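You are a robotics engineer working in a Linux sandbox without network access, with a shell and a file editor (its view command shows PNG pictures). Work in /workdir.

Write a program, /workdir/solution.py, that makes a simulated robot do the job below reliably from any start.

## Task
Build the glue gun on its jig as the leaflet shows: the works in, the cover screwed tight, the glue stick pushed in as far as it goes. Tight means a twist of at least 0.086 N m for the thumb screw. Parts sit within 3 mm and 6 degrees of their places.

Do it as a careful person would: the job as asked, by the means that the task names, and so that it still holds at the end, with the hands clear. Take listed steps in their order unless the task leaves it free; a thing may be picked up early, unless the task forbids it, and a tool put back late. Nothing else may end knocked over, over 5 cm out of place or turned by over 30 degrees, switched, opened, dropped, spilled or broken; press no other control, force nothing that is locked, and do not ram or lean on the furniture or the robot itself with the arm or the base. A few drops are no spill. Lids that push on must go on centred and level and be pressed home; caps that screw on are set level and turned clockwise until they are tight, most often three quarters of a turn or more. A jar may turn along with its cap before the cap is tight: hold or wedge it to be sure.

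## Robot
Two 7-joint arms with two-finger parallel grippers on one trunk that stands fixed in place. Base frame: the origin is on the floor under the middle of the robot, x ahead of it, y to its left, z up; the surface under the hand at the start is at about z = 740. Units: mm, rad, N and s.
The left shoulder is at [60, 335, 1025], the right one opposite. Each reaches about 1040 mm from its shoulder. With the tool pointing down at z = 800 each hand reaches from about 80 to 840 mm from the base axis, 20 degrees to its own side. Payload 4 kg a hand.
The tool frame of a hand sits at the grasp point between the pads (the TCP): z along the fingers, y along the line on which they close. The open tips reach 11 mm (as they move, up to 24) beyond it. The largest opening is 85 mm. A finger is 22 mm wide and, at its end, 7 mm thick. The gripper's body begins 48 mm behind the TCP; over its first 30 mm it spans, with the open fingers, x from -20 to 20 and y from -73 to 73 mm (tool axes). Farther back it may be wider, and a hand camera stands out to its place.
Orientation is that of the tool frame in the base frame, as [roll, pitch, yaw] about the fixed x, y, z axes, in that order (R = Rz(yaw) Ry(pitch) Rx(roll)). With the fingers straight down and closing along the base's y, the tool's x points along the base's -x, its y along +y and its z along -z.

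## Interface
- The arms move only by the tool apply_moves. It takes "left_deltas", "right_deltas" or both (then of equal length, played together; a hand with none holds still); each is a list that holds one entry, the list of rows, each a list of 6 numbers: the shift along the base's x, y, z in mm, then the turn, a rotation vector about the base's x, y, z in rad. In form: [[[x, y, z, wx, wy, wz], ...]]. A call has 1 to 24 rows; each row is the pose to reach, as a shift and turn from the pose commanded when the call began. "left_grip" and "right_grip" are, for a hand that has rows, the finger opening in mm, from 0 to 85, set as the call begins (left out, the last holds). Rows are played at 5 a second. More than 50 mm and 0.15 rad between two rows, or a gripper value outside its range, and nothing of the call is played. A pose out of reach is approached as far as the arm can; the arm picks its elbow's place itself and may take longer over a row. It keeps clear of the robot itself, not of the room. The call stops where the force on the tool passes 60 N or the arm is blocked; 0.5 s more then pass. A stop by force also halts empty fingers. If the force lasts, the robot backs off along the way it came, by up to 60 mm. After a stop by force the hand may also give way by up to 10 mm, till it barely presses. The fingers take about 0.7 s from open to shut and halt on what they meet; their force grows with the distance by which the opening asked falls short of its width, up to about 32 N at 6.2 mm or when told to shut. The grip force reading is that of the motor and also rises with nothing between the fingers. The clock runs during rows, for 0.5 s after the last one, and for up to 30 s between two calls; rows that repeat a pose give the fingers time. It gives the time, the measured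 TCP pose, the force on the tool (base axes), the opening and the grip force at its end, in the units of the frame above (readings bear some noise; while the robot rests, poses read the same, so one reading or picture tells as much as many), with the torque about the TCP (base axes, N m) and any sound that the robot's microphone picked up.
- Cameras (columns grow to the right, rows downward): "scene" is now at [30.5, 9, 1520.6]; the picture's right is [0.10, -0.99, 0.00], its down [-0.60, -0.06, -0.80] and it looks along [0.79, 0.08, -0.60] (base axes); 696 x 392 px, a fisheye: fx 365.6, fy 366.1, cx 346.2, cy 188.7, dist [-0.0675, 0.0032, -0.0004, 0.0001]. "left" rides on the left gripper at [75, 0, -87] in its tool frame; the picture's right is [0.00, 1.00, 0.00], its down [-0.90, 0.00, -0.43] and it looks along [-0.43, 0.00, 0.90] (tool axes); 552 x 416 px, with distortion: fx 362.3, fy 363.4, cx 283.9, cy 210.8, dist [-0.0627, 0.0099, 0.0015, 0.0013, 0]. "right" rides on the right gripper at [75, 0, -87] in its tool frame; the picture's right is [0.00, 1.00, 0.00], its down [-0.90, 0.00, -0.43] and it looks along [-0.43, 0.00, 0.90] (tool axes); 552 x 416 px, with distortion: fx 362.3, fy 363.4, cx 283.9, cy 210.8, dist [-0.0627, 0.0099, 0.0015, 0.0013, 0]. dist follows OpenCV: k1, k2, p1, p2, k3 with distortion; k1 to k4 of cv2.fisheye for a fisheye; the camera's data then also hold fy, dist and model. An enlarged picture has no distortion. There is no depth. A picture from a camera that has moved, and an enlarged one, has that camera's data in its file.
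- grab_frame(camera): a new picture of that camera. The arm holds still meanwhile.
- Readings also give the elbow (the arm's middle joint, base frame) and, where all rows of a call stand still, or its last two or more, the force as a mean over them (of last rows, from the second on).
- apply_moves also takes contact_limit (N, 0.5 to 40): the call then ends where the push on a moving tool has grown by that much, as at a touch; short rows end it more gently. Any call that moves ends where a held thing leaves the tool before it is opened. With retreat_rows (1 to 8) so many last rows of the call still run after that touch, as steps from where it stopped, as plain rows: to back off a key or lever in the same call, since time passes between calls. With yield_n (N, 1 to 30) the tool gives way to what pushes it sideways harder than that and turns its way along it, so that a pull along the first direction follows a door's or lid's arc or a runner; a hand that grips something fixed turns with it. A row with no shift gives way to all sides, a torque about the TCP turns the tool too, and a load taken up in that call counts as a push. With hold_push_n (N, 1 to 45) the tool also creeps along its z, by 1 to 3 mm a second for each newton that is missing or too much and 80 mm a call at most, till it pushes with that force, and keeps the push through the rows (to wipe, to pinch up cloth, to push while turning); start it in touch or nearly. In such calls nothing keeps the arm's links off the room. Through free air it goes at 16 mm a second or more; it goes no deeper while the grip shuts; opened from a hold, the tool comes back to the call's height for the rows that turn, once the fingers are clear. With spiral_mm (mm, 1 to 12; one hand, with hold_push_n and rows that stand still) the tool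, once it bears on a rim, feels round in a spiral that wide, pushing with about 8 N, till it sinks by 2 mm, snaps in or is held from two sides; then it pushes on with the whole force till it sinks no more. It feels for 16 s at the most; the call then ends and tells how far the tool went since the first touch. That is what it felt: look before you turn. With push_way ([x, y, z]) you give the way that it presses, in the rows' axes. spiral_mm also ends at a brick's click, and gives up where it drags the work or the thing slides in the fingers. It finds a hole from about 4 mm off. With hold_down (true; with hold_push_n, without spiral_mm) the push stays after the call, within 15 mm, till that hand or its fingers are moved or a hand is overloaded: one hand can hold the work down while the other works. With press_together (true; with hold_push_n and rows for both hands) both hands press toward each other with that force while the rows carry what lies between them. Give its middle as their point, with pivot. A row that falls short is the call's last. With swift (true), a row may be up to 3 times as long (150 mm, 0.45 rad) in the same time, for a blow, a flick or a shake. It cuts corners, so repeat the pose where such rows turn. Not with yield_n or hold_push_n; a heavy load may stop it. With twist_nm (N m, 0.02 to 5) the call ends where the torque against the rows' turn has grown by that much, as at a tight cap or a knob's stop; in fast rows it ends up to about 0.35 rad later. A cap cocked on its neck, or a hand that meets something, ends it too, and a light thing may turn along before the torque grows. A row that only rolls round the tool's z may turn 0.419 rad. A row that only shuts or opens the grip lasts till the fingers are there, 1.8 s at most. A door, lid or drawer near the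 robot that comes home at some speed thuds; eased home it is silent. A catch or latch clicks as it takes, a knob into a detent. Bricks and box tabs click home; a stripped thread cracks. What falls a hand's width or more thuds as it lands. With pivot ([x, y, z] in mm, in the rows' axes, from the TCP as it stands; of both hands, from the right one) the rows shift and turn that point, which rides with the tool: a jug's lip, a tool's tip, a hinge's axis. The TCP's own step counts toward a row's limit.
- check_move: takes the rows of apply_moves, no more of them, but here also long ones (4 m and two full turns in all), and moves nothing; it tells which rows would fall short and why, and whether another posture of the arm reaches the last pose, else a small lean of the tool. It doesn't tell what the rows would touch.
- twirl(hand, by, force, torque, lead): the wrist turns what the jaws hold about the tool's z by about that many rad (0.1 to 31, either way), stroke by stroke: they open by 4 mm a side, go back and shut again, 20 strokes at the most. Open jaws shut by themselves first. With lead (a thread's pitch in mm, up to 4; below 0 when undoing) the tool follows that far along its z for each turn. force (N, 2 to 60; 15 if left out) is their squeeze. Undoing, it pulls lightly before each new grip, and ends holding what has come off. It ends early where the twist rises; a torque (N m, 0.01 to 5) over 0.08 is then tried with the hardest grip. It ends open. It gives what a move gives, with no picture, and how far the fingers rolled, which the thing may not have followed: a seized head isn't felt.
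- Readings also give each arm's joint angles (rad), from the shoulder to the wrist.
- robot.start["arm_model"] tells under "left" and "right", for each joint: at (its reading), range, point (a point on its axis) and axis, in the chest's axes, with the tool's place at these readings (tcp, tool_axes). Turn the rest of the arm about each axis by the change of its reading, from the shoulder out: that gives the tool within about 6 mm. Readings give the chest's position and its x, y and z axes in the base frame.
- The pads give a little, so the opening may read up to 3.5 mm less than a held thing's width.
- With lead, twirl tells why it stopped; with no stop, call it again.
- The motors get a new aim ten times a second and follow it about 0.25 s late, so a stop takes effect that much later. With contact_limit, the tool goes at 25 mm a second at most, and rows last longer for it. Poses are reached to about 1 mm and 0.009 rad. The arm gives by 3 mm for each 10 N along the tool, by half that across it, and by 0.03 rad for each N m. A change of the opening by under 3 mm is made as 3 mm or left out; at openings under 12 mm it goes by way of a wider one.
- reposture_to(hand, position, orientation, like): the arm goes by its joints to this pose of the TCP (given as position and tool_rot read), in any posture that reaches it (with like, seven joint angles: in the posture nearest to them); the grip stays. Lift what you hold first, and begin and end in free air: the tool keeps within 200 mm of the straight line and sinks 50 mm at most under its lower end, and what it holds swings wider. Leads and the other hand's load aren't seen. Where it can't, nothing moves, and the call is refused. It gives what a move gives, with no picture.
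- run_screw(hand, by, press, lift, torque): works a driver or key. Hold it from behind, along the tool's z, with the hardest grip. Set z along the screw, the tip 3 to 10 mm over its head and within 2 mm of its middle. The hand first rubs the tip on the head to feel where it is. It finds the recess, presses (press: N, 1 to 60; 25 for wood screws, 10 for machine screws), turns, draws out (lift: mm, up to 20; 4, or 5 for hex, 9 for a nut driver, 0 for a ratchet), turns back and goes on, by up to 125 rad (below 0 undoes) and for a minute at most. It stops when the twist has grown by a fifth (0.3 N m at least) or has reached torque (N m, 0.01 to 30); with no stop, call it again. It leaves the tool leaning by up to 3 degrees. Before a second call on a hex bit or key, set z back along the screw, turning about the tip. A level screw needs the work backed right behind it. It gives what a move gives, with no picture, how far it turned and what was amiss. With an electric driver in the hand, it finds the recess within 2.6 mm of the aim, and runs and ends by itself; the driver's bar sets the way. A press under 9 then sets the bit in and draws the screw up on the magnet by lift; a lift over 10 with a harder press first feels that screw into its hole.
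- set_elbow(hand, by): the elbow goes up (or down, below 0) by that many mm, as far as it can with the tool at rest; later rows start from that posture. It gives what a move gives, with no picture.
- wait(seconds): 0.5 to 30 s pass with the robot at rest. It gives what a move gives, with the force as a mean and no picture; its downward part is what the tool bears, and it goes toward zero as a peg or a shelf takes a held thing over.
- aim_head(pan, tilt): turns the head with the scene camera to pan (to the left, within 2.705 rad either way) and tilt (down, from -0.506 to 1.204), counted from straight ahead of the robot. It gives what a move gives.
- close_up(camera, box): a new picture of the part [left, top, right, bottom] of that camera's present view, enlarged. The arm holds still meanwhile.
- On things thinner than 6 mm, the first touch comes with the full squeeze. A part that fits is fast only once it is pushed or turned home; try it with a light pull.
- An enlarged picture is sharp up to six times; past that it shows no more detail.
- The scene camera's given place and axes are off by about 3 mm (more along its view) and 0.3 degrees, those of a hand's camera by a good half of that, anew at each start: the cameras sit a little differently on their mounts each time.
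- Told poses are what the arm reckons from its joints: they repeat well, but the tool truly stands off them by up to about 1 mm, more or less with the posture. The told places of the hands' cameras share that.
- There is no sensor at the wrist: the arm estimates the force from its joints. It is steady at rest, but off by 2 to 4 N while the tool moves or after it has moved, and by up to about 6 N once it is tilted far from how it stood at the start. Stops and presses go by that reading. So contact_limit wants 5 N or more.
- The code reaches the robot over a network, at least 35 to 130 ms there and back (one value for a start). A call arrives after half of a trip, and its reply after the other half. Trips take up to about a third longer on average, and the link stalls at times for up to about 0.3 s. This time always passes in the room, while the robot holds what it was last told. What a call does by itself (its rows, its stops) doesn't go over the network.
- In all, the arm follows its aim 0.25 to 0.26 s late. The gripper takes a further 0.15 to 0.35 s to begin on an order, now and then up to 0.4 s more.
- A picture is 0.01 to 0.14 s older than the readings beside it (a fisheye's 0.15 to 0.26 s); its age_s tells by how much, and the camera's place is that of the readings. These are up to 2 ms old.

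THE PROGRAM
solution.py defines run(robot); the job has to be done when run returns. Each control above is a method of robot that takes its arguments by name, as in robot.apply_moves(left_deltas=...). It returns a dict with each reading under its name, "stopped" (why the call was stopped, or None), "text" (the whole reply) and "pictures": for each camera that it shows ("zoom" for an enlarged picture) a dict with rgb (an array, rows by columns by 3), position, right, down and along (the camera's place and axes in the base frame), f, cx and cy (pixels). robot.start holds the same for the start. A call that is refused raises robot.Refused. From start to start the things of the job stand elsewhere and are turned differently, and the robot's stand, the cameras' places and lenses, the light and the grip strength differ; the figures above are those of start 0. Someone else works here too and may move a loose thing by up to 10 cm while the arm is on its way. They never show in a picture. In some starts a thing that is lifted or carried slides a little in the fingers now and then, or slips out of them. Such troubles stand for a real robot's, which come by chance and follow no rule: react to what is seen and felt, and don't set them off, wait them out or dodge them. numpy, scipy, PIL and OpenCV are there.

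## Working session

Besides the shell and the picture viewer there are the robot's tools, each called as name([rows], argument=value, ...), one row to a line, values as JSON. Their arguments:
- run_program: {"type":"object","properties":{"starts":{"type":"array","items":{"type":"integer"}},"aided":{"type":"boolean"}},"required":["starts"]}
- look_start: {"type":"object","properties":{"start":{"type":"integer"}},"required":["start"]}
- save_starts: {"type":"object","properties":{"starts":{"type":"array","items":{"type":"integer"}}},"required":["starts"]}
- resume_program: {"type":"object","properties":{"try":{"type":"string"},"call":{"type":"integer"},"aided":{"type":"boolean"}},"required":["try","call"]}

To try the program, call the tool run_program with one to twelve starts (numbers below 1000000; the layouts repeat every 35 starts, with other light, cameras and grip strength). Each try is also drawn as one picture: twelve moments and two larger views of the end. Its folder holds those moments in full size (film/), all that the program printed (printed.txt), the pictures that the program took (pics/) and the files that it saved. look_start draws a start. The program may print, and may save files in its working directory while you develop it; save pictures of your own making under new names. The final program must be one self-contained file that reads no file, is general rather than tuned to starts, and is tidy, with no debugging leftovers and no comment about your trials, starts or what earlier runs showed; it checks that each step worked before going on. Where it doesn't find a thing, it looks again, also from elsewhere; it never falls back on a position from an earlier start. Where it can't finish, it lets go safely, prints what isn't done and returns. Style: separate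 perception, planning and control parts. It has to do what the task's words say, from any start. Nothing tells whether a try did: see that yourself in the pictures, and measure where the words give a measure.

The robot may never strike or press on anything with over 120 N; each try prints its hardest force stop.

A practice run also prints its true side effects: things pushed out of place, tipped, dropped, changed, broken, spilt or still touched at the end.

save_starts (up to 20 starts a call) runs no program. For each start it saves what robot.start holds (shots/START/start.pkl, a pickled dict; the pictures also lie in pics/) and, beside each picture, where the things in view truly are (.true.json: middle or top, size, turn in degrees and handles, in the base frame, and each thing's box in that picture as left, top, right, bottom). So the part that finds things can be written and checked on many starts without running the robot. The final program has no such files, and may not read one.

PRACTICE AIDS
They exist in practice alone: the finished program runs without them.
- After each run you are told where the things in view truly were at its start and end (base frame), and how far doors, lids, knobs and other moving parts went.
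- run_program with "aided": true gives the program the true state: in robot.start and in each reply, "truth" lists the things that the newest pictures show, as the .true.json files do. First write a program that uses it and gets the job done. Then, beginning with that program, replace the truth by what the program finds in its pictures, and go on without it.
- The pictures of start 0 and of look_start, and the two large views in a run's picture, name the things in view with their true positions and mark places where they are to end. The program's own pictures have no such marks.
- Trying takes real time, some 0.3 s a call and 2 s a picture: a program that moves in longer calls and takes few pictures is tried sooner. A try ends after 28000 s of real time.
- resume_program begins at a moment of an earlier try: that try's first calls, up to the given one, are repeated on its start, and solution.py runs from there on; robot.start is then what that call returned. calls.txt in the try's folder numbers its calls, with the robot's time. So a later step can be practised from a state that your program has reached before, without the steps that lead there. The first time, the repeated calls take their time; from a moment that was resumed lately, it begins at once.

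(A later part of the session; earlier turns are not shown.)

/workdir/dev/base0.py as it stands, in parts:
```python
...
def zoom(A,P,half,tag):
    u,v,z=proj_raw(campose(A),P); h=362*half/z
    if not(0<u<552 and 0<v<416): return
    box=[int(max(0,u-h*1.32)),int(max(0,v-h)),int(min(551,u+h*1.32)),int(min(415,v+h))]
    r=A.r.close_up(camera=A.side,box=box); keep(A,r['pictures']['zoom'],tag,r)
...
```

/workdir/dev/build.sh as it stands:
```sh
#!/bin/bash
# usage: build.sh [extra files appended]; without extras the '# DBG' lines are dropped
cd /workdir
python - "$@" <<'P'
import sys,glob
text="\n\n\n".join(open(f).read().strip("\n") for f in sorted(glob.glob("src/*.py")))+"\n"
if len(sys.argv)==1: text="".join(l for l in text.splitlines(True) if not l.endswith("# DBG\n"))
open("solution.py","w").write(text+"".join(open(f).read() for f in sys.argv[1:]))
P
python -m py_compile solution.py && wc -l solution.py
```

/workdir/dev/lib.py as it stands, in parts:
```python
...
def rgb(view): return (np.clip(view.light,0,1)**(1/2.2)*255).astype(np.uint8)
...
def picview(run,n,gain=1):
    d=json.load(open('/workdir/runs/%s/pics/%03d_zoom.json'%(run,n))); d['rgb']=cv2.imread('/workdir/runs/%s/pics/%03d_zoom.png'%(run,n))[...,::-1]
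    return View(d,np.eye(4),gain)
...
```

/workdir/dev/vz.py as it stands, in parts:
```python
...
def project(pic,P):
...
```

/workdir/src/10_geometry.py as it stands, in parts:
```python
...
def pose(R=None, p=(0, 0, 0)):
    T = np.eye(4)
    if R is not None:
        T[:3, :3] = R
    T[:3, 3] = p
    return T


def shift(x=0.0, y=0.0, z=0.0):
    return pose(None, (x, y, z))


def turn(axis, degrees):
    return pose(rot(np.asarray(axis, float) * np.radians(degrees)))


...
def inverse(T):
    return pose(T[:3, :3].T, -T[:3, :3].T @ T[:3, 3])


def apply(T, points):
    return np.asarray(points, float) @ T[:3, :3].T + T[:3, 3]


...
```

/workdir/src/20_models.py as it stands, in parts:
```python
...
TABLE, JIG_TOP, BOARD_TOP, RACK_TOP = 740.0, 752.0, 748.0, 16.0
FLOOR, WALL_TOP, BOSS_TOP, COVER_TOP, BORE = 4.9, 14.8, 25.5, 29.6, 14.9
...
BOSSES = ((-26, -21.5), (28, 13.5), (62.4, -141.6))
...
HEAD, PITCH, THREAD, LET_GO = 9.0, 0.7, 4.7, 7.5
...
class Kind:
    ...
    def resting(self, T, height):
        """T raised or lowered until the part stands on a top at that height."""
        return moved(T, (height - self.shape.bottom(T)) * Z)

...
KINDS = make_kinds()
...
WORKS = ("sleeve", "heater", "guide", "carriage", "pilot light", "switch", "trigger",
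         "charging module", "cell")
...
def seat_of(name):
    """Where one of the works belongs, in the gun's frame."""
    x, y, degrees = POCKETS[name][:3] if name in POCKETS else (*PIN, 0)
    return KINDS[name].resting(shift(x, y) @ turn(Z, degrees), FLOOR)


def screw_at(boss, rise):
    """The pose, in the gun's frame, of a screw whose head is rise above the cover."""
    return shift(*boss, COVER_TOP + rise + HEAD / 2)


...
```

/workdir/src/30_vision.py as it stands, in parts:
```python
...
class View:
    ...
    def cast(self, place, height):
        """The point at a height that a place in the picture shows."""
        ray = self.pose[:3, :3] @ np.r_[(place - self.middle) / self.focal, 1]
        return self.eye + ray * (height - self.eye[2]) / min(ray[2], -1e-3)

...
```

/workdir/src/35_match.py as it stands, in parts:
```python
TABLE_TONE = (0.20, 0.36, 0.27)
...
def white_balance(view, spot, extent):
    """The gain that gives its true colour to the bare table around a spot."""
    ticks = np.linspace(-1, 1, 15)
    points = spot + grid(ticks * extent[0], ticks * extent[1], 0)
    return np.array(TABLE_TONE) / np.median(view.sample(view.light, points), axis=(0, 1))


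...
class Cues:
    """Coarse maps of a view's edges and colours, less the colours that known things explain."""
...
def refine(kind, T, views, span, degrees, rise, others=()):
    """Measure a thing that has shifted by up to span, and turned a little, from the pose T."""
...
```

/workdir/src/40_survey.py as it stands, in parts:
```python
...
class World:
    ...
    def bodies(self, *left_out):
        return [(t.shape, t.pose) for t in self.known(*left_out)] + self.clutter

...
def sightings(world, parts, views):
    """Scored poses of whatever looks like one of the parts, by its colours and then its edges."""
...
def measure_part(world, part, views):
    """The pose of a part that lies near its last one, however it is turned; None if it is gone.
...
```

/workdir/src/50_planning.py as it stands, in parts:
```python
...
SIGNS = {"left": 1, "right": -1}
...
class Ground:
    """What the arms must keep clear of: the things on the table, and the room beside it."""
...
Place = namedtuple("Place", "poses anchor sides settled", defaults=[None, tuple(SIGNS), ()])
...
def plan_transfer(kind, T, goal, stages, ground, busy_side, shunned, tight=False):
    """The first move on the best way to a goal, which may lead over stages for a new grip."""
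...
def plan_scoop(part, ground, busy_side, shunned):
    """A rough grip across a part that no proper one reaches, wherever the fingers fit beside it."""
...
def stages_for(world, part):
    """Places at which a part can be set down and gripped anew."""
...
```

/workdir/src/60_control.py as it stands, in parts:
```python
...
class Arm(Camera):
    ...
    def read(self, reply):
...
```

View /workdir/tmp/a.png

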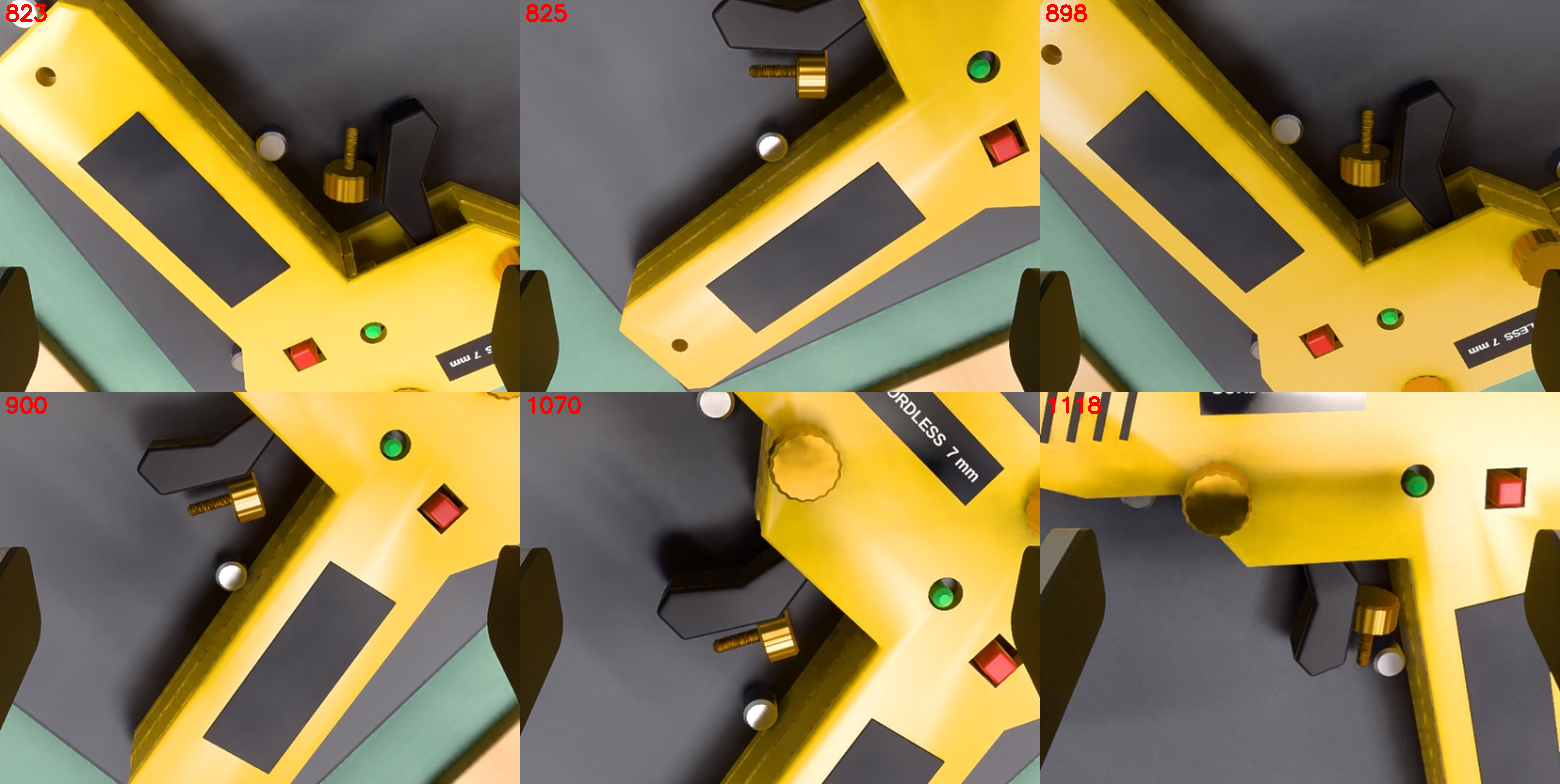

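```bash
cd /workdir && cat src/30_vision.py | head -75; cat src/35_match.py; cat dev/lib.py
```

```text
# ======================================================================================
# Perception: pictures, and fitting models to them
# ======================================================================================

LINEAR = ((np.arange(256) / 255) ** 2.2).astype(np.float32)
NEAR_REACHES = (2, 1.5, 1, 1, 0.6, 0.4, 0.3)
FAR_REACHES = (4, 3, *NEAR_REACHES)


def camera_pose(picture):
    u, _, v = np.linalg.svd(np.array([picture[k] for k in ("right", "down", "along")]).T)
    return pose(u @ v, picture["position"])


def light_of(rgb, gain):
    """The linear light in a picture; where red is clipped, it is guessed from the other two."""
    light = LINEAR[rgb] * np.float32(gain)
    red, green, blue = np.moveaxis(light, -1, 0)
    guess = green * np.clip(green / (blue + 1e-4), 1, 2.2) ** 0.6
    light[..., 0] = np.where(rgb[..., 0] > 250, np.maximum(red, guess), red)
    return light


class View:
    """An enlarged picture, the pose of its camera, and the things that stand in its way."""

    def __init__(self, picture, correction, gain):
        self.pose = correction @ camera_pose(picture)
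        self.focal, self.middle = picture["f"], np.array([picture["cx"], picture["cy"]])
        self.light = cv2.GaussianBlur(light_of(picture["rgb"], gain), (0, 0), 0.6)
        self.size = np.array(self.light.shape[1::-1])
        self.blockers = []

    @property
    def eye(self):
        return self.pose[:3, 3]

    def project(self, points):
        local = (points - self.eye) @ self.pose[:3, :3]
        return self.middle + self.focal * local[..., :2] / np.maximum(local[..., 2:], 1.0)

    def cast(self, place, height):
        """The point at a height that a place in the picture shows."""
        ray = self.pose[:3, :3] @ np.r_[(place - self.middle) / self.focal, 1]
        return self.eye + ray * (height - self.eye[2]) / min(ray[2], -1e-3)

    def pixel(self, point):
        """The size of a pixel at a point, in mm."""
        return np.linalg.norm(point - self.eye) / self.focal

    def off_centre(self, point):
        return abs(self.project(point) / self.size - 0.5).max()

    def frames(self, points):
        place = self.project(points)
        return ((place > 3) & (place < self.size - 4)).all(-1)

    def sees(self, points, others=()):
        seen = self.frames(points)
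        for shape, T, margin in (*self.blockers, *others):
            back = inverse(T)
            seen[seen] = ~shape.hides(apply(back, points[seen]), apply(back, self.eye), margin)
        return seen

    def sample(self, image, points):
        place = self.project(points).astype(np.float32)
        return cv2.remap(image, place[..., 0], place[..., 1], cv2.INTER_LINEAR,
                         borderMode=cv2.BORDER_REPLICATE)


class Trace:
    """The edge points of a shape that a view shows."""

    def __init__(self, view, shape, T, others=()):
        index, points, side, outline = shape.contour(apply(inverse(T), view.eye),


TABLE_TONE = (0.20, 0.36, 0.27)
# The ranges of each colour's redness, yellowness and lightness (logarithms, white-balanced).
COLOURS = {"black": ((-0.3, 0.7), (-0.4, 1.0), (-7.0, -2.9)),
           "red": ((1.5, 6.0), (0.5, 4.0), (-5.0, 0.0)),
           "blue": ((-4.0, -1.1), (-3.5, -1.3), (-4.0, 0.0)),
           "green": ((-6.0, -1.3), (-0.7, 2.5), (-5.0, 0.0)),
           "yellow": ((0.1, 1.0), (1.65, 6.0), (-4.0, 0.0)),
           "brass": ((-0.1, 1.2), (2.2, 6.0), (-4.6, -1.0)),
           "white": ((-0.2, 0.35), (-0.3, 0.8), (-1.8, 1.0)),
           "grey": ((-0.25, 0.4), (-0.3, 0.9), (-3.6, -1.3)),
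           "steel": ((-0.25, 0.4), (-0.3, 1.0), (-2.6, 1.0)),
           "slate": ((-0.15, 0.1), (-0.3, 0.05), (-2.5, -1.8)),
           "wood": ((0.27, 0.75), (0.65, 1.45), (-2.2, -0.2)),
           "table": ((-0.9, -0.42), (-0.3, 0.3), (-3.6, -0.6))}
BACKDROP = ("table", "wood", "slate")


def white_balance(view, spot, extent):
    """The gain that gives its true colour to the bare table around a spot."""
    ticks = np.linspace(-1, 1, 15)
    points = spot + grid(ticks * extent[0], ticks * extent[1], 0)
    return np.array(TABLE_TONE) / np.median(view.sample(view.light, points), axis=(0, 1))


def colour_maps(light):
    """How surely each pixel has each of the colours, from 0 to 1."""
    red, green, blue = np.moveaxis(np.log(light + 0.004), -1, 0)
    traits = red - green, (red + green) / 2 - blue, (red + green + blue) / 3
    fits = {name: np.exp(-sum(((trait - trait.clip(*limits)) / soft) ** 2
                              for trait, limits, soft in zip(traits, ranges, (0.15, 0.25, 0.35))))
            for name, ranges in COLOURS.items()}
    return {name: own / (1 + 2 * sum(fits[other] for other in BACKDROP if other != name))
            for name, own in fits.items()}


def edge_maps(light, directions):
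    """How clearly an edge of each direction runs through each pixel."""
    tone = cv2.GaussianBlur((light + 0.004) ** 0.35, (0, 0), 0.6)
    dx, dy = (cv2.Sobel(tone, cv2.CV_32F, i, 1 - i) / 8 for i in (1, 0))
    maps = []
    for angle in np.arange(directions) * np.pi / directions:
        c, s = np.float32([np.cos(angle), np.sin(angle)])
        edge = np.linalg.norm(c * dx + s * dy, axis=2) - np.linalg.norm(c * dy - s * dx, axis=2)
        edge = np.maximum(edge, 0)
        edge *= edge / (cv2.dilate(edge, np.ones((5, 5))) + 1e-6)
        maps.append(edge / (edge + 0.012))
    return maps


@lru_cache(maxsize=None)
def attitudes(kind, cell, leaning=False):
    """The ways in which a thing may lie, flat or leaning, that a map of such cells tells apart."""
    step, tips = np.clip(np.degrees(2.4 * cell / kind.shape.reach), 3, 15), kind.rests
    if leaning:
        step, rank = 16.0, np.arange(140)
        height, angle = 1 - (2 * rank + 1) / 140, rank * np.pi * (3 - np.sqrt(5))
        ups = np.c_[np.cos(angle), np.sin(angle)] * np.sqrt(1 - height ** 2)[:, None]
        tips = [tipped(np.r_[up, z], Z) for up, z in zip(ups, height)]
    kept, alike = [], np.zeros((0, 16))
    for tip, yaw in itertools.product(tips, np.arange(0, 360, step)):
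        T = turn(Z, yaw) @ tip
        if not (alike @ T.ravel() > 2 + 2 * np.cos(np.radians(0.75 * step))).any():
            kept.append(T)
            alike = np.vstack([alike, (T @ kind.symmetries).reshape(-1, 16)])
    return kept


def leanings(T):
    """The ways in which a large thing that heads about as T does may lean on others."""
    return [turn(unit(axis), tilt) @ turn(Z, yaw) @ levelled(T) for tilt in (6, 12, 18, 25)
            for axis in circle(0 * Z, Z, 2, 3 + tilt // 2) for yaw in range(-8, 9, 4)]


class Cues:
    """Coarse maps of a view's edges and colours, less the colours that known things explain."""

    DIRECTIONS, BORDER = 8, 40

    def __init__(self, view, spot, cell, known=()):
        self.view, self.cell = view, max(cell, view.pixel(spot))
        size = np.round(view.size * view.pixel(spot) / self.cell).astype(int)
        self.scale = size / view.size
        light = cv2.resize(view.light, tuple(size), interpolation=cv2.INTER_AREA)
        colours, free = colour_maps(light), np.ones(size[::-1], np.float32)
        for shape, T in known:
            patches = [(s.colour, s.corners, s.radius) for s in shape.solids]
            for colour, corners, radius in patches + [("black", m.outline, 0) for m in shape.marks]:
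                hull = cv2.convexHull(np.round(self.place(apply(T, corners))).astype(np.int32))
                inside = cv2.fillConvexPoly(np.zeros_like(free), hull, 1)
                cv2.polylines(inside, [hull], True, 1, 1 + int(2 * (radius + 1) / self.cell))
                if colour not in BACKDROP:
                    free *= 1 - inside * np.minimum(4 * colours[colour], 1)
        self.colours = {name: colour * free for name, colour in colours.items()}
        self.maps = np.pad(edge_maps(light, self.DIRECTIONS) + list(self.colours.values()),
                           ((0, 0), (self.BORDER,) * 2, (self.BORDER,) * 2))

    def place(self, points):
        return (self.view.project(points) + 0.5) * self.scale - 0.5

    def layer(self, colour):
        return self.DIRECTIONS + list(COLOURS).index(colour)

    def spots(self, kind, floor):
        """Scored points where the colours suit a thing."""
        shape, response = kind.shape, 0.0
        sigma = shape.reach / 2.5 / self.cell
        for colour, area in shape.areas.items():
            sureness = self.colours[colour] ** (2 if shape.reach > 60 else 1)
            near, far = (gaussian_filter(sureness, sigma * k, truncate=3) for k in (1, 2.5))
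            expected = min(area / (2 * np.pi * (sigma * self.cell) ** 2), 1) / 3
            response += np.clip((near - far) / expected, -1, 1) + 0.1 * near
        peaks = (response == maximum_filter(response, int(2 * sigma) | 1)) & (response > 0.2)
        height = floor + min(shape.centre[2] - shape.bottom(np.eye(4)), 12)
        places = (np.argwhere(peaks)[:, ::-1] + 0.5) / self.scale - 0.5
        return list(zip(response[peaks], (self.view.cast(place, height) for place in places)))

    def moves(self, point, shifts):
        """By how many cells the shifts move a point."""
        moves = np.round(self.place(point + shifts) - self.place(point))
        return moves.clip(-self.BORDER, self.BORDER).astype(int)

    def votes(self, shape, T, others=(), low=(0, 0), size=(1, 1)):
        """How well the shape at T matches, for a window of moves that begins at low."""
        trace = Trace(self.view, shape, T, others)
        places = self.place(trace.points)
        dx, dy = (self.place(trace.points + trace.along) - places).T
        lengths, rim = np.hypot(dx, dy) * trace.length * self.cell, trace.outline
        slopes = np.round(np.arctan2(dx, -dy) / np.pi * self.DIRECTIONS).astype(int)
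        slopes %= self.DIRECTIONS
        tints = np.array([self.layer(s.colour) for s in shape.solids])[trace.owner[rim]]
        aside = (self.place(trace.points + trace.side * 1.5 * self.cell) - places)[rim]
        places = np.vstack([places, places[rim] - aside, places[rim] + aside])
        edges = np.where(rim, 1, 0.5) * lengths
        weights = np.r_[edges, 0.6 * lengths[rim], -0.3 * lengths[rim]].astype(np.float32)
        windows = sliding_window_view(self.maps, tuple(size[::-1]), axis=(1, 2))
        corners = np.round(places).astype(int) + low + self.BORDER
        x, y = np.clip(corners, 0, np.array(windows.shape[2:0:-1]) - 1).T
        total = np.tensordot(weights, windows[np.r_[slopes, tints, tints], y, x], 1)
        return total - 0.3 * edges.sum() - 0.15 * lengths[rim].sum()


def match(kind, cues, spot, span, floors, turned, others=()):
    """Scored poses of a thing within span of a spot, its lowest point at one of the floors."""
    shape, cell, floor = kind.shape, cues[0].cell, np.mean(floors)
    ticks = np.arange(-span, span + cell / 2, cell)
    shifts = np.stack(np.meshgrid(ticks, ticks, np.subtract(floors, floor)), -1).reshape(-1, 3)
    windows = []
    for moves in (c.moves(spot, shifts) for c in cues):
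        low, size = moves.min(0), np.ptp(moves, axis=0) + 1
        windows.append((low, size, (moves - low) @ (1, size[0])))
    found, best = [], []
    for T in turned:
        T = kind.resting(moved(T, spot - apply(T, shape.centre)), floor)
        votes = sum(c.votes(shape, T, others, low, size).take(index)
                    for c, (low, size, index) in zip(cues, windows))
        found.append((votes.max(), moved(T, shifts[votes.argmax()])))
    for score, T in sorted(found, key=lambda item: -item[0]):
        if len(best) < 4 and all(gap(kind.nearest(T, other), other)[1] > 25 for _, other in best):
            best.append((score, T))
    return best


def refine(kind, T, views, span, degrees, rise, others=()):
    """Measure a thing that has shifted by up to span, and turned a little, from the pose T."""
    shape, centre = kind.shape, apply(T, kind.shape.centre)
    cell = np.clip(shape.reach / 90, 0.8, 1.5)
    count = int(np.radians(degrees) * shape.reach / (2 * cell) + 0.5)
    turned = [turn(Z, degrees * i / max(count, 1)) @ T for i in range(-count, count + 1)]
    cues = [Cues(view, centre, cell) for view in views]
    T = match(kind, cues, centre, span, [shape.bottom(T)], turned, others)[0][1]
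    spread = (2, 2, rise, 1e-3, 1e-3, 3 / shape.reach)
    return fit(shape, T, views, spread, (3, *NEAR_REACHES), others, 0.3 * (len(views) - 1))


def evidence(shape, T, views, others=()):
    """The share of a shape's edges that the views show, and the length (mm) by which they win."""
    shown = length = 0.0
    for view in views:
        trace = Trace(view, shape, T, others)
        if len(trace.points) > 5:
            slack = 0.25 + 0.6 * trace.pixel
            error, contrast = trace.edges(2 * slack)
            weights = np.where(trace.outline, 1, 0.5) * trace.length
            shown += weights @ (contrast / (contrast + 4) * np.exp(-(error / slack) ** 2 / 2))
            length += weights.sum()
    return shown / max(length, 1.0), shown - 0.3 * length


def bore_odds(shape, T, views, others):
    """Below 1 for a bored block if the views show round mouths on other faces than its ends."""
    half, doubt = shape.corners.max(0) + shape.radii[0], 0.0
    for view, k in itertools.product(views, range(3)):
        normal = T[:3, k] * np.sign((view.eye - T[:3, 3]) @ T[:3, k])
        centre = T[:3, 3] + half[k] * normal
        facing = unit(view.eye - centre) @ normal
        rings = np.array([circle(centre, normal, diameter) for diameter in (10.2, 13.8)])
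        seen = view.sees(rings[1], others) & (rings[1, :, 2] > centre[2] - 4)
        if facing > 0.12 and seen.sum() > 7:
            inner, outer = np.log(view.sample(view.light, rings) + 0.004)
            step, shading = (np.median(np.linalg.norm(outer - other, axis=1)[seen])
                             for other in (inner, np.roll(outer, 1, 0)))
            mouth = (step - shading) / (0.06 + 0.4 * facing) - 1
            doubt += min(facing, 0.4) * np.clip(mouth if k else -mouth, 0, 1)
    return np.exp(-doubt)


def mount_error(widths, views):
    """How a hand camera sits off its told place, from views of the pads in the tool's frame."""
    shapes, results = [pad_shape(width) for width in widths], []
    for guess in itertools.product((-2.5, 2.5), (-4, 0, 4), (-2.5, 2.5)):
        T = fit(shapes, shift(*guess), views, [3] * 3 + [0.002] * 3, (4, 3, 2, 2, 1.5, 1, 1, 0.5))
        results.append((sum(evidence(s, T, [view])[0] for s, view in zip(shapes, views)), T))
    share, T = max(results, key=lambda result: result[0])
    T = fit(shapes, shift(*T[:3, 3]), views, [3] * 3 + [0.002] * 3, (1, 0.5, 0.5, 0.3, 0.3))
    return inverse(T), share / len(views)
import glob,pickle,sys,time,os
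for _f in sorted(glob.glob('/workdir/src/*.py')): exec(compile(open(_f).read(),_f,'exec'))
sys.path.insert(0,"/workdir/dev"); import vz
np.set_printoptions(precision=3,suppress=True,linewidth=160)
def toolpose(p): return pose(Rotation.from_euler('xyz',p['rpy']).as_matrix(),p['tcp'])
def rgb(view): return (np.clip(view.light,0,1)**(1/2.2)*255).astype(np.uint8)
def drawv(view,items,scale=1,others=()):
    im=cv2.resize(rgb(view),None,fx=scale,fy=scale,interpolation=cv2.INTER_CUBIC)
    for shape,T in items:
        t=Trace(view,shape,T,others)
        for u,o in zip((view.project(t.points)+.5)*scale-.5,t.outline): cv2.circle(im,(int(u[0]*16),int(u[1]*16)),12,(255,0,255) if o else (0,255,255),-1,cv2.LINE_AA,4)
    return im
TN = {"sleeve": "red stick sleeve", "carriage": "white feed carriage", "guide": "black stick guide", "heater": "heater", "pilot light": "pilot light module", "switch": "power switch",
      "trigger": "glue gun trigger", "cell": "battery cell", "screw": "thumb screw", "stick": "long glue stick", "charging module": "charging module", "housing": "glue gun housing", "cover": "glue gun cover"}
def mkview(r,gain=1):
    P=r['pose']; v=View(dict(right=P[:3,0],down=P[:3,1],along=P[:3,2],position=P[:3,3],f=r['focal'],cx=r['middle'][0],cy=r['middle'][1],rgb=cv2.imdecode(r['png'],1)),np.eye(4),gain)
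    if r['cam']!='scene' and r['tag']!='cal': v.blockers=[(finger_shape(round(r['width'])),r['hand'],.5)]
    v.tag,v.cam,v.centre=r['tag'],r['cam'],r.get('centre'); return v
def datafiles(): return {int(f.split('_start')[1].split('/')[0]):f for f in sorted(glob.glob('/workdir/runs/*/data.pkl'))}
def load(s):
    d=pickle.load(open(datafiles()[s],'rb'))
    if s==19:
        from_=pickle.load(open('/workdir/data/fix19.pkl','rb'))
        for r in d['views']:
            if r['cam']=='left' and r['tag']!='cal': r['pose']=r['hand']@from_@inverse(r['hand'])@r['pose']
    g={}; w=mkview(d['views'][0]); g['scene']=white_balance(w,np.array([400,0,740.]),(50,300))
    for cam in SIGNS: g[cam]=np.array(TABLE_TONE)/np.median(mkview([r for r in d['views'] if r['cam']==cam and r['tag']=='cal'][1]).light[20:200,230:320].reshape(-1,3),0)
    return [mkview(r,g[r['cam']]) for r in d['views']],d['truth']
def d6(A, B): return difference(A, B) * [1, 1, 1, 57.3, 57.3, 57.3]
def records(run):
    f=open('/workdir/runs/%s/rec.pkl'%run,'rb')
    while True:
        try: yield pickle.load(f)
        except (EOFError,pickle.UnpicklingError): return
def world_of(snap):
    w=World()
    for n,v in snap[0].items(): t=w[n]; t.pose,t.sure,t.placed=v[:3]; t.guesses=[g for g in v[3] if np.shape(g)==(4,4)]
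    w.clutter=[(Shape([Solid(*np.split(c,2),0.0,"table")],(),1000),np.eye(4)) for c in snap[1]]; return w
def views_in(r):
    out=[]
    for d in r['views']:
        P=d['pose']; v=View(dict(right=P[:3,0],down=P[:3,1],along=P[:3,2],position=P[:3,3],f=d['focal'],cx=d['middle'][0],cy=d['middle'][1],rgb=cv2.imdecode(d['jpg'],1)),np.eye(4),d['gain'])
        v.hand=d['hand']
        if v.hand: v.blockers=[(finger_shape(round(v.hand[1])),v.hand[0],.5)]
        out.append(v)
    return out
import json
def picview(run,n,gain=1):
    d=json.load(open('/workdir/runs/%s/pics/%03d_zoom.json'%(run,n))); d['rgb']=cv2.imread('/workdir/runs/%s/pics/%03d_zoom.png'%(run,n))[...,::-1]
    return View(d,np.eye(4),gain)
def wide_of(run):
    n=int(sorted(glob.glob('/workdir/runs/%s/pics/*_scene.png'%run))[1].split('/')[-1][:3])
    g=white_balance(picview(run,n+1),np.array([400,0,740.]),(50,300)); return picview(run,n+2,g)
```

```bash
cd /workdir && cat dev/dbg.py; cat dev/resume.sh; cat tmp/ed1.py
```

```text
# ---- development hooks ----
import time, pickle, traceback, resource, base64, zlib
np.set_printoptions(precision=1, suppress=True, linewidth=200)
cv2.setNumThreads(1)
LOG = open("log.txt", "w"); REC = open("rec.pkl", "wb"); CLOCK = [0.0, 0]; PICS = []; JOB = []; T0 = time.time(); RESUME = None; LAST = None
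def d6(A, B): return difference(A, B) * [1, 1, 1, 57.3, 57.3, 57.3]
def fmt(x):
    if isinstance(x, (tuple, list)): return "(" + " ".join(map(fmt, x)) + ")"
    return "%.2f" % x if isinstance(x, (float, np.floating)) else str(x)
def log(*a): print("%4d c%d" % tuple(CLOCK), *map(fmt, a), file=LOG, flush=True)
def note(view, items, tag):
    im = (np.clip(view.light * 1.3, 0, 1) ** (1 / 2.2) * 255).astype(np.uint8)
    for shape, T in items:
        t = Trace(view, shape, T)
        for u, o in zip(view.project(t.points), t.outline): cv2.circle(im, (int(u[0] * 16), int(u[1] * 16)), 12, (255, 0, 255) if o else (0, 255, 255), -1, cv2.LINE_AA, 4)
    cv2.putText(im, "%d %s" % (len(PICS), tag), (5, 20), 0, .7, (255, 0, 0), 2); cv2.imwrite("n%03d.jpg" % len(PICS), im[..., ::-1]); PICS.append(tag); return "n%d" % (len(PICS) - 1)
def hook(owner, name):
    def deco(f):
        orig = owner[name] if isinstance(owner, dict) else getattr(owner, name)
        g = lambda *a, **k: f(orig, *a, **k)
        if isinstance(owner, dict): owner[name] = g
        else: setattr(owner, name, g)
    return deco
def snap(w): return {n: (t.pose, t.sure, t.placed, list(t.guesses)) for n, t in w.things.items()}, [sh.solids[0].corners for sh, _ in w.clutter]
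def record(what, views, **k):
    pickle.dump(dict(what=what, call=CLOCK[1], side=JOB[0].bench.arm.side, world=snap(JOB[0].world), views=[dict(jpg=v.jpg, gain=v.gain, pose=v.pose, focal=v.focal, middle=v.middle, hand=getattr(v, "hand", None)) for v in views], **k), REC); REC.flush()
@hook(View, "__init__")
def _(f, s, picture, correction, gain): f(s, picture, correction, gain); s.jpg, s.gain = cv2.imencode(".jpg", picture["rgb"], [cv2.IMWRITE_JPEG_QUALITY, 98, cv2.IMWRITE_JPEG_SAMPLING_FACTOR, cv2.IMWRITE_JPEG_SAMPLING_FACTOR_444])[1], gain
@hook(Arm, "look")
def _(f, s, *a): v = f(s, *a); v.hand = s.pose, s.width; return v
class Spy:
    def __init__(self, robot): self._r = robot
    def __getattr__(self, n):
        f = getattr(self._r, n)
        if not callable(f) or n == "Refused": return f
        def g(**k):
            CLOCK[1] += 1; r = f(**k); CLOCK[0] = r.get("time", CLOCK[0])
            extra = [l for l in r["text"].split("\n") if l and not l.startswith(("left", "right", "time", "chest", "head", "stopped")) and n == "apply_moves"]
            extra = [l for l in extra if "so far" not in l]
            if r.get("stopped") and ("contact_limit" not in k or "row's line" not in r["stopped"]) or any("sound" in l or "heard" in l for l in extra): log("   !", n, str(r.get("stopped"))[:110], [l[:110] for l in extra])
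            for side in SIGNS:
                if side + "_deltas" in k: TORQ.append((r[side + "_ft_torque"][2], r[side + "_grasp_force"]))
                if side + "_deltas" in k or k.get("hand") == side: print(CLOCK[1], side, *r[side + "_position"], *r[side + "_tool_rot"], *r[side + "_elbow"], *r[side + "_joint angles"], file=TRC, flush=True)
            return r
        return g
TORQ = []
TRC = open("trace.txt", "w")
G = globals()
@hook(G, "measure_part")
def _(f, w, p, views):
    record("part", views, name=p.name); before = p.centre; T = f(w, p, views); P = p.pose if T is None else T
    log("  measure", p.name, "ok" if T is not None else "NOTFOUND", p.quality, "at", apply(P, p.shape.centre), "moved", apply(P, p.shape.centre) - before, "up", P[2, :3].round(2).tolist(), [note(v, [(p.shape, P)], p.name) for v in views]); return T
@hook(G, "measure_held")
def _(f, p, hand, view, doubt):
    record("held", [view], name=p.name, doubt=doubt); T = f(p, hand, view, doubt); d = d6(inverse(hand) @ T, inverse(hand) @ p.pose); log("  held", p.quality, d, note(view, [(p.shape, T)], "held " + p.name)); return T
@hook(G, "remeasure_anchor")
def _(f, w, a, point, views):
    record("anchor", views, name=a.name, point=point); P = a.pose; r = f(w, a, point, views); log("  anchor", a.name, a.quality, d6(a.pose, P)[[0, 1, 5]], "rise", r, note(views[0], [(a.shape, a.pose)], "anchor") if a.quality[0] < .5 else ""); return r
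@hook(G, "sightings")
def _(f, w, parts, views): record("find", views, names=[p.name for p in parts]); return f(w, parts, views)
@hook(G, "find_parts")
def _(f, w, parts, batches):
    f(w, parts, batches); sc = lambda T: int(next(s for s, _, P in find_parts.found if P is T))
    log("find_parts", [(p.name, p.centre.round(), [sc(T) for T in p.guesses[:3]]) for p in parts if p.pose is not None], *(["MISSING", p.name] for p in parts if p.pose is None))
@hook(G, "find_large")
def _(f, t, *a): f(t, *a); log("find_large", t.name, [apply(T, t.shape.centre).round() for T in t.guesses] or "MISSING")
@hook(G, "plan_scoop")
def _(f, *a): p = f(*a); log(" SCOOP", p and (p.side, p.width, p.cost)); return p
@hook(G, "plan_transfer")
def _(f, kind, *a):
    t = time.process_time(); p = f(kind, *a); tl = lambda T: int(np.degrees(np.arccos(min(1, -(T @ p.grasp)[2, 2]))))
    if p is None: record("noplan", [], name=kind.name, T=a[0], goal=a[1].poses)
    log(" plan", kind.name, p and (p.side, p.width, "final" if p.final else "stage", p.cost, tl(p.start), tl(p.end)) or "NONE", "%.1fs" % (time.process_time() - t)); return p
@hook(G, "plan_strokes")
def _(f, *a): p = f(*a); log(" strokes", p and (p.side, p.sweep, p.tilt)); return p
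@hook(G, "knurl_phase")
def _(f, view, top): record("knurl", [view], top=top); note(view, [], "knurl"); return f(view, top)
@hook(G, "alike")
def _(f, a, b): r = f(a, b); log("  alike", r, np.linalg.norm(a), np.linalg.norm(b), "n%d" % (len(PICS) - 1)); return r
@hook(Handler, "pick")
def _(f, s, part, tr):
    part.quality = None; r = f(s, part, tr); log(" pick" if r else " PICK FAILED", part.quality, "width", s.arm.width, "" if r else s.arm.last); return r
@hook(Arm, "jaws")
def _(f, s, w):
    r = f(s, w)
    if w == 0: s.last = r
    return r
Arm.last = None
@hook(Handler, "stroke")
def _(f, s, *a):
    TORQ.clear(); r = f(s, *a)
    if not r: log("  STROKE FAILED", s.arm.last, s.arm.width)
    if a[2] == 50: log("  twist", s.arm.side, [tuple(round(float(x), 3) for x in q) for q in TORQ])
    return r
@hook(Handler, "lower")
def _(f, s, T, b):
    h = f(s, T, b); log("  lower", h, "xy", d6(s.arm.pose, s.hand_for(T))[[0, 1, 3, 4, 5]], "F", s.arm.force); return h
@hook(Handler, "lay_down")
def _(f, s): log(" LAY DOWN", s.arm.width); return f(s)
TRACE = [False]
@hook(Arm, "follow")
def _(f, s, poses, *a, **k):
    r = f(s, poses, *a, **k)
    if TRACE[0] and not k.get("free"): log("    at", apply(inverse(JOB[0].gun), s.pose[:3, 3]), "F", s.force, "stop" if r else "")
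    return r
for _n in ("press", "drive", "swing", "thread"):
    @hook(Handler, _n)
    def _(f, s, *a, _n=_n): log(" " + _n); TRACE[0] = True; r = f(s, *a); TRACE[0] = False; return r
@hook(Arm, "feel")
def _(f, s, poses, force):
    c = CLOCK[1]; r = f(s, poses, force)
    if CLOCK[1] - c > int(np.ceil(len(poses) / 22)): log("   feel again", CLOCK[1] - c, r, s.force)
    return r
@hook(Search, "__init__")
def _(f, s, sight, play): f(s, sight, play); s.u = unit(sight * (1, 1, 0)); s.n = 0; s.el = np.degrees(np.arccos(unit(sight)[2]))
@hook(Search, "next_aim")
def _(f, s):
    a = f(s); s.n += 1
    if s.n > 1: log("  peck", s.n, "toward camera %.1f aside %.1f" % (a @ s.u, a @ np.cross(Z, s.u)), "ray", s.el)
    return a
@hook(Arm, "bear_down")
def _(f, s, force): p = s.pose; f(s, force); log("  bear down", s.side, d6(s.pose, p), "F", s.force, "tilt", np.degrees(np.arccos(-s.pose[2, 2])))
@hook(Job, "error")
def _(f, s, p, place):
    e = f(s, p, place); key = (CLOCK[1], p.name)
    if np.linalg.norm(e[0]) < (160 if p.name == "stick" else 25) and key != getattr(s, "key", None): s.key = key; log("  error", p.name, e, getattr(p, "heights", ""))
    return e
@hook(Arm, "travel")
def _(f, s, goal, *a):
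    r = f(s, goal, *a)
    if not r: log("  TRAVEL SHORT", s.side, d6(s.pose, goal), "goal", goal[:3, 3], np.array(posture(s.side, goal)), "roll", s.roll)
    return r
@hook(Arm, "calibrate")
def _(f, s): r = f(s); log("calibrate", s.side, r, d6(s.correction, np.eye(4)), s.gain); return r
@hook(Job, "trouble_with")
def _(f, s, action):
    r = f(s, action)
    if r:
        log("TROUBLE", "".join(traceback.format_exception(r))[-600:] if not isinstance(r, Stuck) else r)
        if not RETRY: raise r
    return r
RETRY = True
def slim(c): return {k: (dict(v, rgb=None) if k == "lens" else v) for k, v in c.__dict__.items() if k != "robot"}
@hook(Job, "steps")
def _(f, s):
    steps = list(f(s)); names = [n for n, _ in steps]
    for name, step in steps[names.index(RESUME["name"]) + 1 if RESUME else 0:names.index(LAST) + 1 if LAST else None]:
        def g(name=name, step=step):
            log("==", name); step(); b = s.bench
            pickle.dump(dict(name=name, clock=list(CLOCK), world=snap(s.world), arms={k: slim(a) for k, a in b.arms.items()}, head=slim(b.head), side=b.arm.side), open("state%d.pkl" % CLOCK[1], "wb"))
        yield name, g
def revive(cls, d, robot): o = cls.__new__(cls); o.__dict__.update(d); o.robot = robot; return o
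def make_job(robot):
    if not RESUME: return Job(robot)
    job = Job.__new__(Job); b = job.bench = Bench.__new__(Bench); b.robot, b.world = robot, World(); CLOCK[:] = RESUME["clock"]
    b.arms = {k: revive(Arm, d, robot) for k, d in RESUME["arms"].items()}; b.arm, b.head = b.arms[RESUME["side"]], revive(Head, RESUME["head"], robot)
    for n, v in RESUME["world"][0].items(): t = b.world[n]; t.pose, t.sure, t.placed, t.guesses = v
    b.world.clutter = [(Shape([Solid(*np.split(c, 2), 0.0, "table")], (), 1000), np.eye(4)) for c in RESUME["world"][1]]
    job.world, job.hands = b.world, Handler(b); return job
def run(robot):
    job = make_job(Spy(robot)); JOB.append(job)
    try: G.get("experiment", Job.run)(job)
    except Exception: print(traceback.format_exc()[-300:])
    log("== end"); print("t %d calls %d real %d cpu %d MB %d" % (*CLOCK, time.time() - T0, time.process_time(), resource.getrusage(0).ru_maxrss / 1024))
#!/bin/bash
# usage: resume.sh run call [extra files]
cd /workdir; python -c "
import sys,zlib,base64
print('RESUME = pickle.loads(zlib.decompress(base64.b64decode(%r)))' % base64.b64encode(zlib.compress(open('runs/$1/state$2.pkl','rb').read())))" > tmp/resume.py
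shift; shift; dev/build.sh dev/dbg.py tmp/resume.py "$@"
import re
def sub(path, old, new, count=1):
    s = open(path).read()
    assert s.count(old) >= 1, (path, old)
    assert count != 1 or s.count(old) == 1, (path, old, s.count(old))
    open(path, "w").write(s.replace(old, new))
def cut(path, start, end, new=""):
    s = open(path).read(); i = s.index(start); j = s.index(end, i + 1) if end else len(s)
    open(path, "w").write(s[:i] + new + s[j:])
```

```bash
cd /workdir && cat > dev/q50.py <<'E'
exec(open('/workdir/dev/lib.py').read())
RUN='060_start25'
def world25():
    w=World(); G=shift(739.6,21.3,752)@turn(Z,-90)
    w['housing'].pose=w['jig'].pose=G; w['housing'].placed=True
    for n in WORKS: w[n].pose=G@seat_of(n); w[n].placed=w[n].sure=True
    w['cover'].pose=G@shift(z=COVER_TOP); w['cover'].placed=True
    for s,b in zip(w.screws[:2],BOSSES): s.pose=G@screw_at(b,0); s.placed=s.sure=True
    w['right board'].pose=shift(688,-225,748)@turn(Z,-90); w['left board'].pose=shift(678,260,748)@turn(Z,-90)
    w['leaflet'].pose=shift(842,30,740); w['stick'].pose=shift(799,-225,763.5)@turn(Z,-90)
    return w
if __name__=='__main__':
    gh=white_balance(picview(RUN,760),np.array([400,0,740.]),(50,300))
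    ns=sorted(int(f.split('/')[-1].split('_')[0]) for f in glob.glob('/workdir/runs/%s/pics/*zoom.png'%RUN))
    head=[picview(RUN,n,gh) for n in range(769,790)]
    w=world25(); s=w['screw 3']
    for i in range(3): print('head',[(int(a),apply(T,k.shape.centre).round()) for a,k,T in sightings(w,[s],head[7*i:7*i+7])])
    v=picview(RUN,[n for n in ns if n>790][2]); g=np.array(TABLE_TONE)/np.median(v.light.reshape(-1,3),0); print(g,gh)
    for n in [n for n in ns if 790<n<822]:
        print(n,[(int(a),apply(T,k.shape.centre).round()) for a,k,T in sightings(w,[s],[picview(RUN,n,g)])])
    v=head[3]; c=Cues(v,v.cast(v.size/2,BOARD_TOP),1.2,w.bodies(s)); u=v.project(np.array([666,5,760.])).astype(int)
    a=cv2.resize(rgb(v)[u[1]-80:u[1]+80,u[0]-80:u[0]+80],None,fx=4,fy=4,interpolation=cv2.INTER_CUBIC)
    b=cv2.resize(c.colours['brass'],tuple(v.size))[u[1]-80:u[1]+80,u[0]-80:u[0]+80]; b=cv2.resize(np.dstack([b]*3)*255,None,fx=4,fy=4).astype(np.uint8)
    cv2.imwrite('/workdir/tmp/a.png',np.hstack([a,b])[...,::-1])
E
OMP_NUM_THREADS=1 python dev/q50.py
```

```text
head [(45, array([671.,  11., 760.])), (18, array([683.,  10., 760.])), (17, array([717., -56., 760.])), (12, array([719., -57., 768.])), (15, array([599., -61., 760.])), (7, array([719., 109., 790.]))]
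head []
head [(54, array([671.,  11., 760.])), (22, array([683.,  10., 760.])), (17, array([717., -56., 760.])), (10, array([717., -57., 768.])), (16, array([ 792., -269.,  756.])), (17, array([ 792., -282.,  756.]))]
[1.026 1.145 1.09 ] [0.583 0.704 0.678]
792 []
794 []
796 []
798 [(8, array([709.,  56., 760.])), (8, array([701.,  52., 790.])), (8, array([701.,  52., 790.]))]
800 []
802 []
804 [(44, array([671.,  19., 760.])), (21, array([677.,  15., 764.])), (13, array([ 793., -166.,  756.])), (7, array([ 791., -166.,  756.])), (11, array([646.,  -7., 768.])), (13, array([673.,   9., 760.]))]
806 [(53, array([668.,  18., 760.])), (25, array([679.,  16., 760.])), (14, array([603., 262., 756.])), (10, array([601., 252., 765.])), (7, array([593., -28., 760.]))]
808 []
810 [(8, array([654.,  -6., 790.])), (10, array([ 790., -252.,  756.])), (11, array([ 790., -273.,  756.]))]
812 [(11, array([ 788., -273.,  756.])), (10, array([ 796., -252.,  756.]))]
814 []
817 [(17, array([ 796., -172.,  756.])), (17, array([ 797., -181.,  756.]))]
819 [(19, array([ 579., -145.,  756.])), (17, array([ 578., -139.,  756.])), (17, array([ 579., -172.,  756.]))]
821 []
```

```bash
cd /workdir && cat > dev/q51.py <<'E'
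__name__='x'; exec(open('/workdir/dev/q50.py').read())
g=np.array([1.026,1.145,1.09])
for ns in ((823,825),(1070,1072),(1118,1120)):
    w=world25(); s,tr=w['screw 3'],w['trigger']
    vs=[picview(RUN,n,g) for n in ns]
    for v in vs:
        T=refine(KINDS['cover'],w['cover'].pose,[v],8,1,1); v.pose=w['cover'].pose@inverse(T)@v.pose
    s.pose=s.kind.resting(shift(675,15)@turn(Y,90),752)
    print('as is',measure_part(w,s,vs) is not None,s.quality)
    tr.pose=measure_part(w,tr,vs); print('trigger',d6(inverse(w['housing'].pose)@tr.pose,seat_of('trigger')),tr.quality)
    s.pose=measure_part(w,s,vs); print(s.centre,s.quality)
    sh={k:[] for k in SIGNS}
    for extra in (None,-25,-35,-45):
        if extra: tr.pose=w['housing'].pose@seat_of('trigger')@turn(Z,extra)
        gr=Ground(w,s); goal=Place([w['housing'].pose@screw_at(BOSSES[2],LET_GO)],w['cover'])
        p=plan_transfer(s.kind,s.pose,goal,stages_for(w,s),gr,'left',sh); q=plan_scoop(s,gr,'left',sh)
        print('  ',extra,p and (p.side,p.width,p.final,p.cost),q and (q.side,q.width,q.cost))
E
OMP_NUM_THREADS=1 python dev/q51.py; grep -h "error trigger" runs/05[2-9]*/log.txt | python -c "
import sys,re
a=sorted(float(re.findall(r'-?\d+\.\d*',l)[-1]) for l in sys.stdin); print(a[:12],a[-8:])"
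```

```text
as is False (np.float64(0.6792051824545182), np.float32(0.8765081), False)
trigger [ -0.318  -0.12   -0.36    3.044   0.162 -25.267] (np.float64(0.4496591236497671), np.float64(0.9043304443359375), False)
[669.977  16.506 758.608] (np.float64(0.5895034818510336), np.float32(0.7327945), True)
   None None None
   -25 None None
   -35 None None
   -45 ('left', np.float64(3.8), np.False_, np.float64(24.887075844035408)) None
as is False (np.float64(0.541828724138061), 0.38, True)
trigger [ -0.105  -0.069   0.199   2.967   0.236 -23.891] (np.float64(0.30603683247678476), np.float64(0.9637609243392944), False)
[-35.3, -8.0, -7.5, -7.5, -7.5, -7.2, -7.2, -7.0, -7.0, -6.9, -6.9, -6.9] [3.6, 3.7, 3.7, 3.8, 3.8, 3.9, 4.8, 5.1]Traceback (most recent call last):
  File "/workdir/dev/q51.py", line 11, in <module>
    s.pose=measure_part(w,s,vs); print(s.centre,s.quality)
                                       ^^^^^^^^
  File "/workdir/src/40_survey.py", line 18, in centre
    return apply(self.pose, self.shape.centre)
  File "/workdir/src/10_geometry.py", line 46, in apply
    return np.asarray(points, float) @ T[:3, :3].T + T[:3, 3]
                                       ~^^^^^^^^
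TypeError: 'NoneType' object is not subscriptable
```

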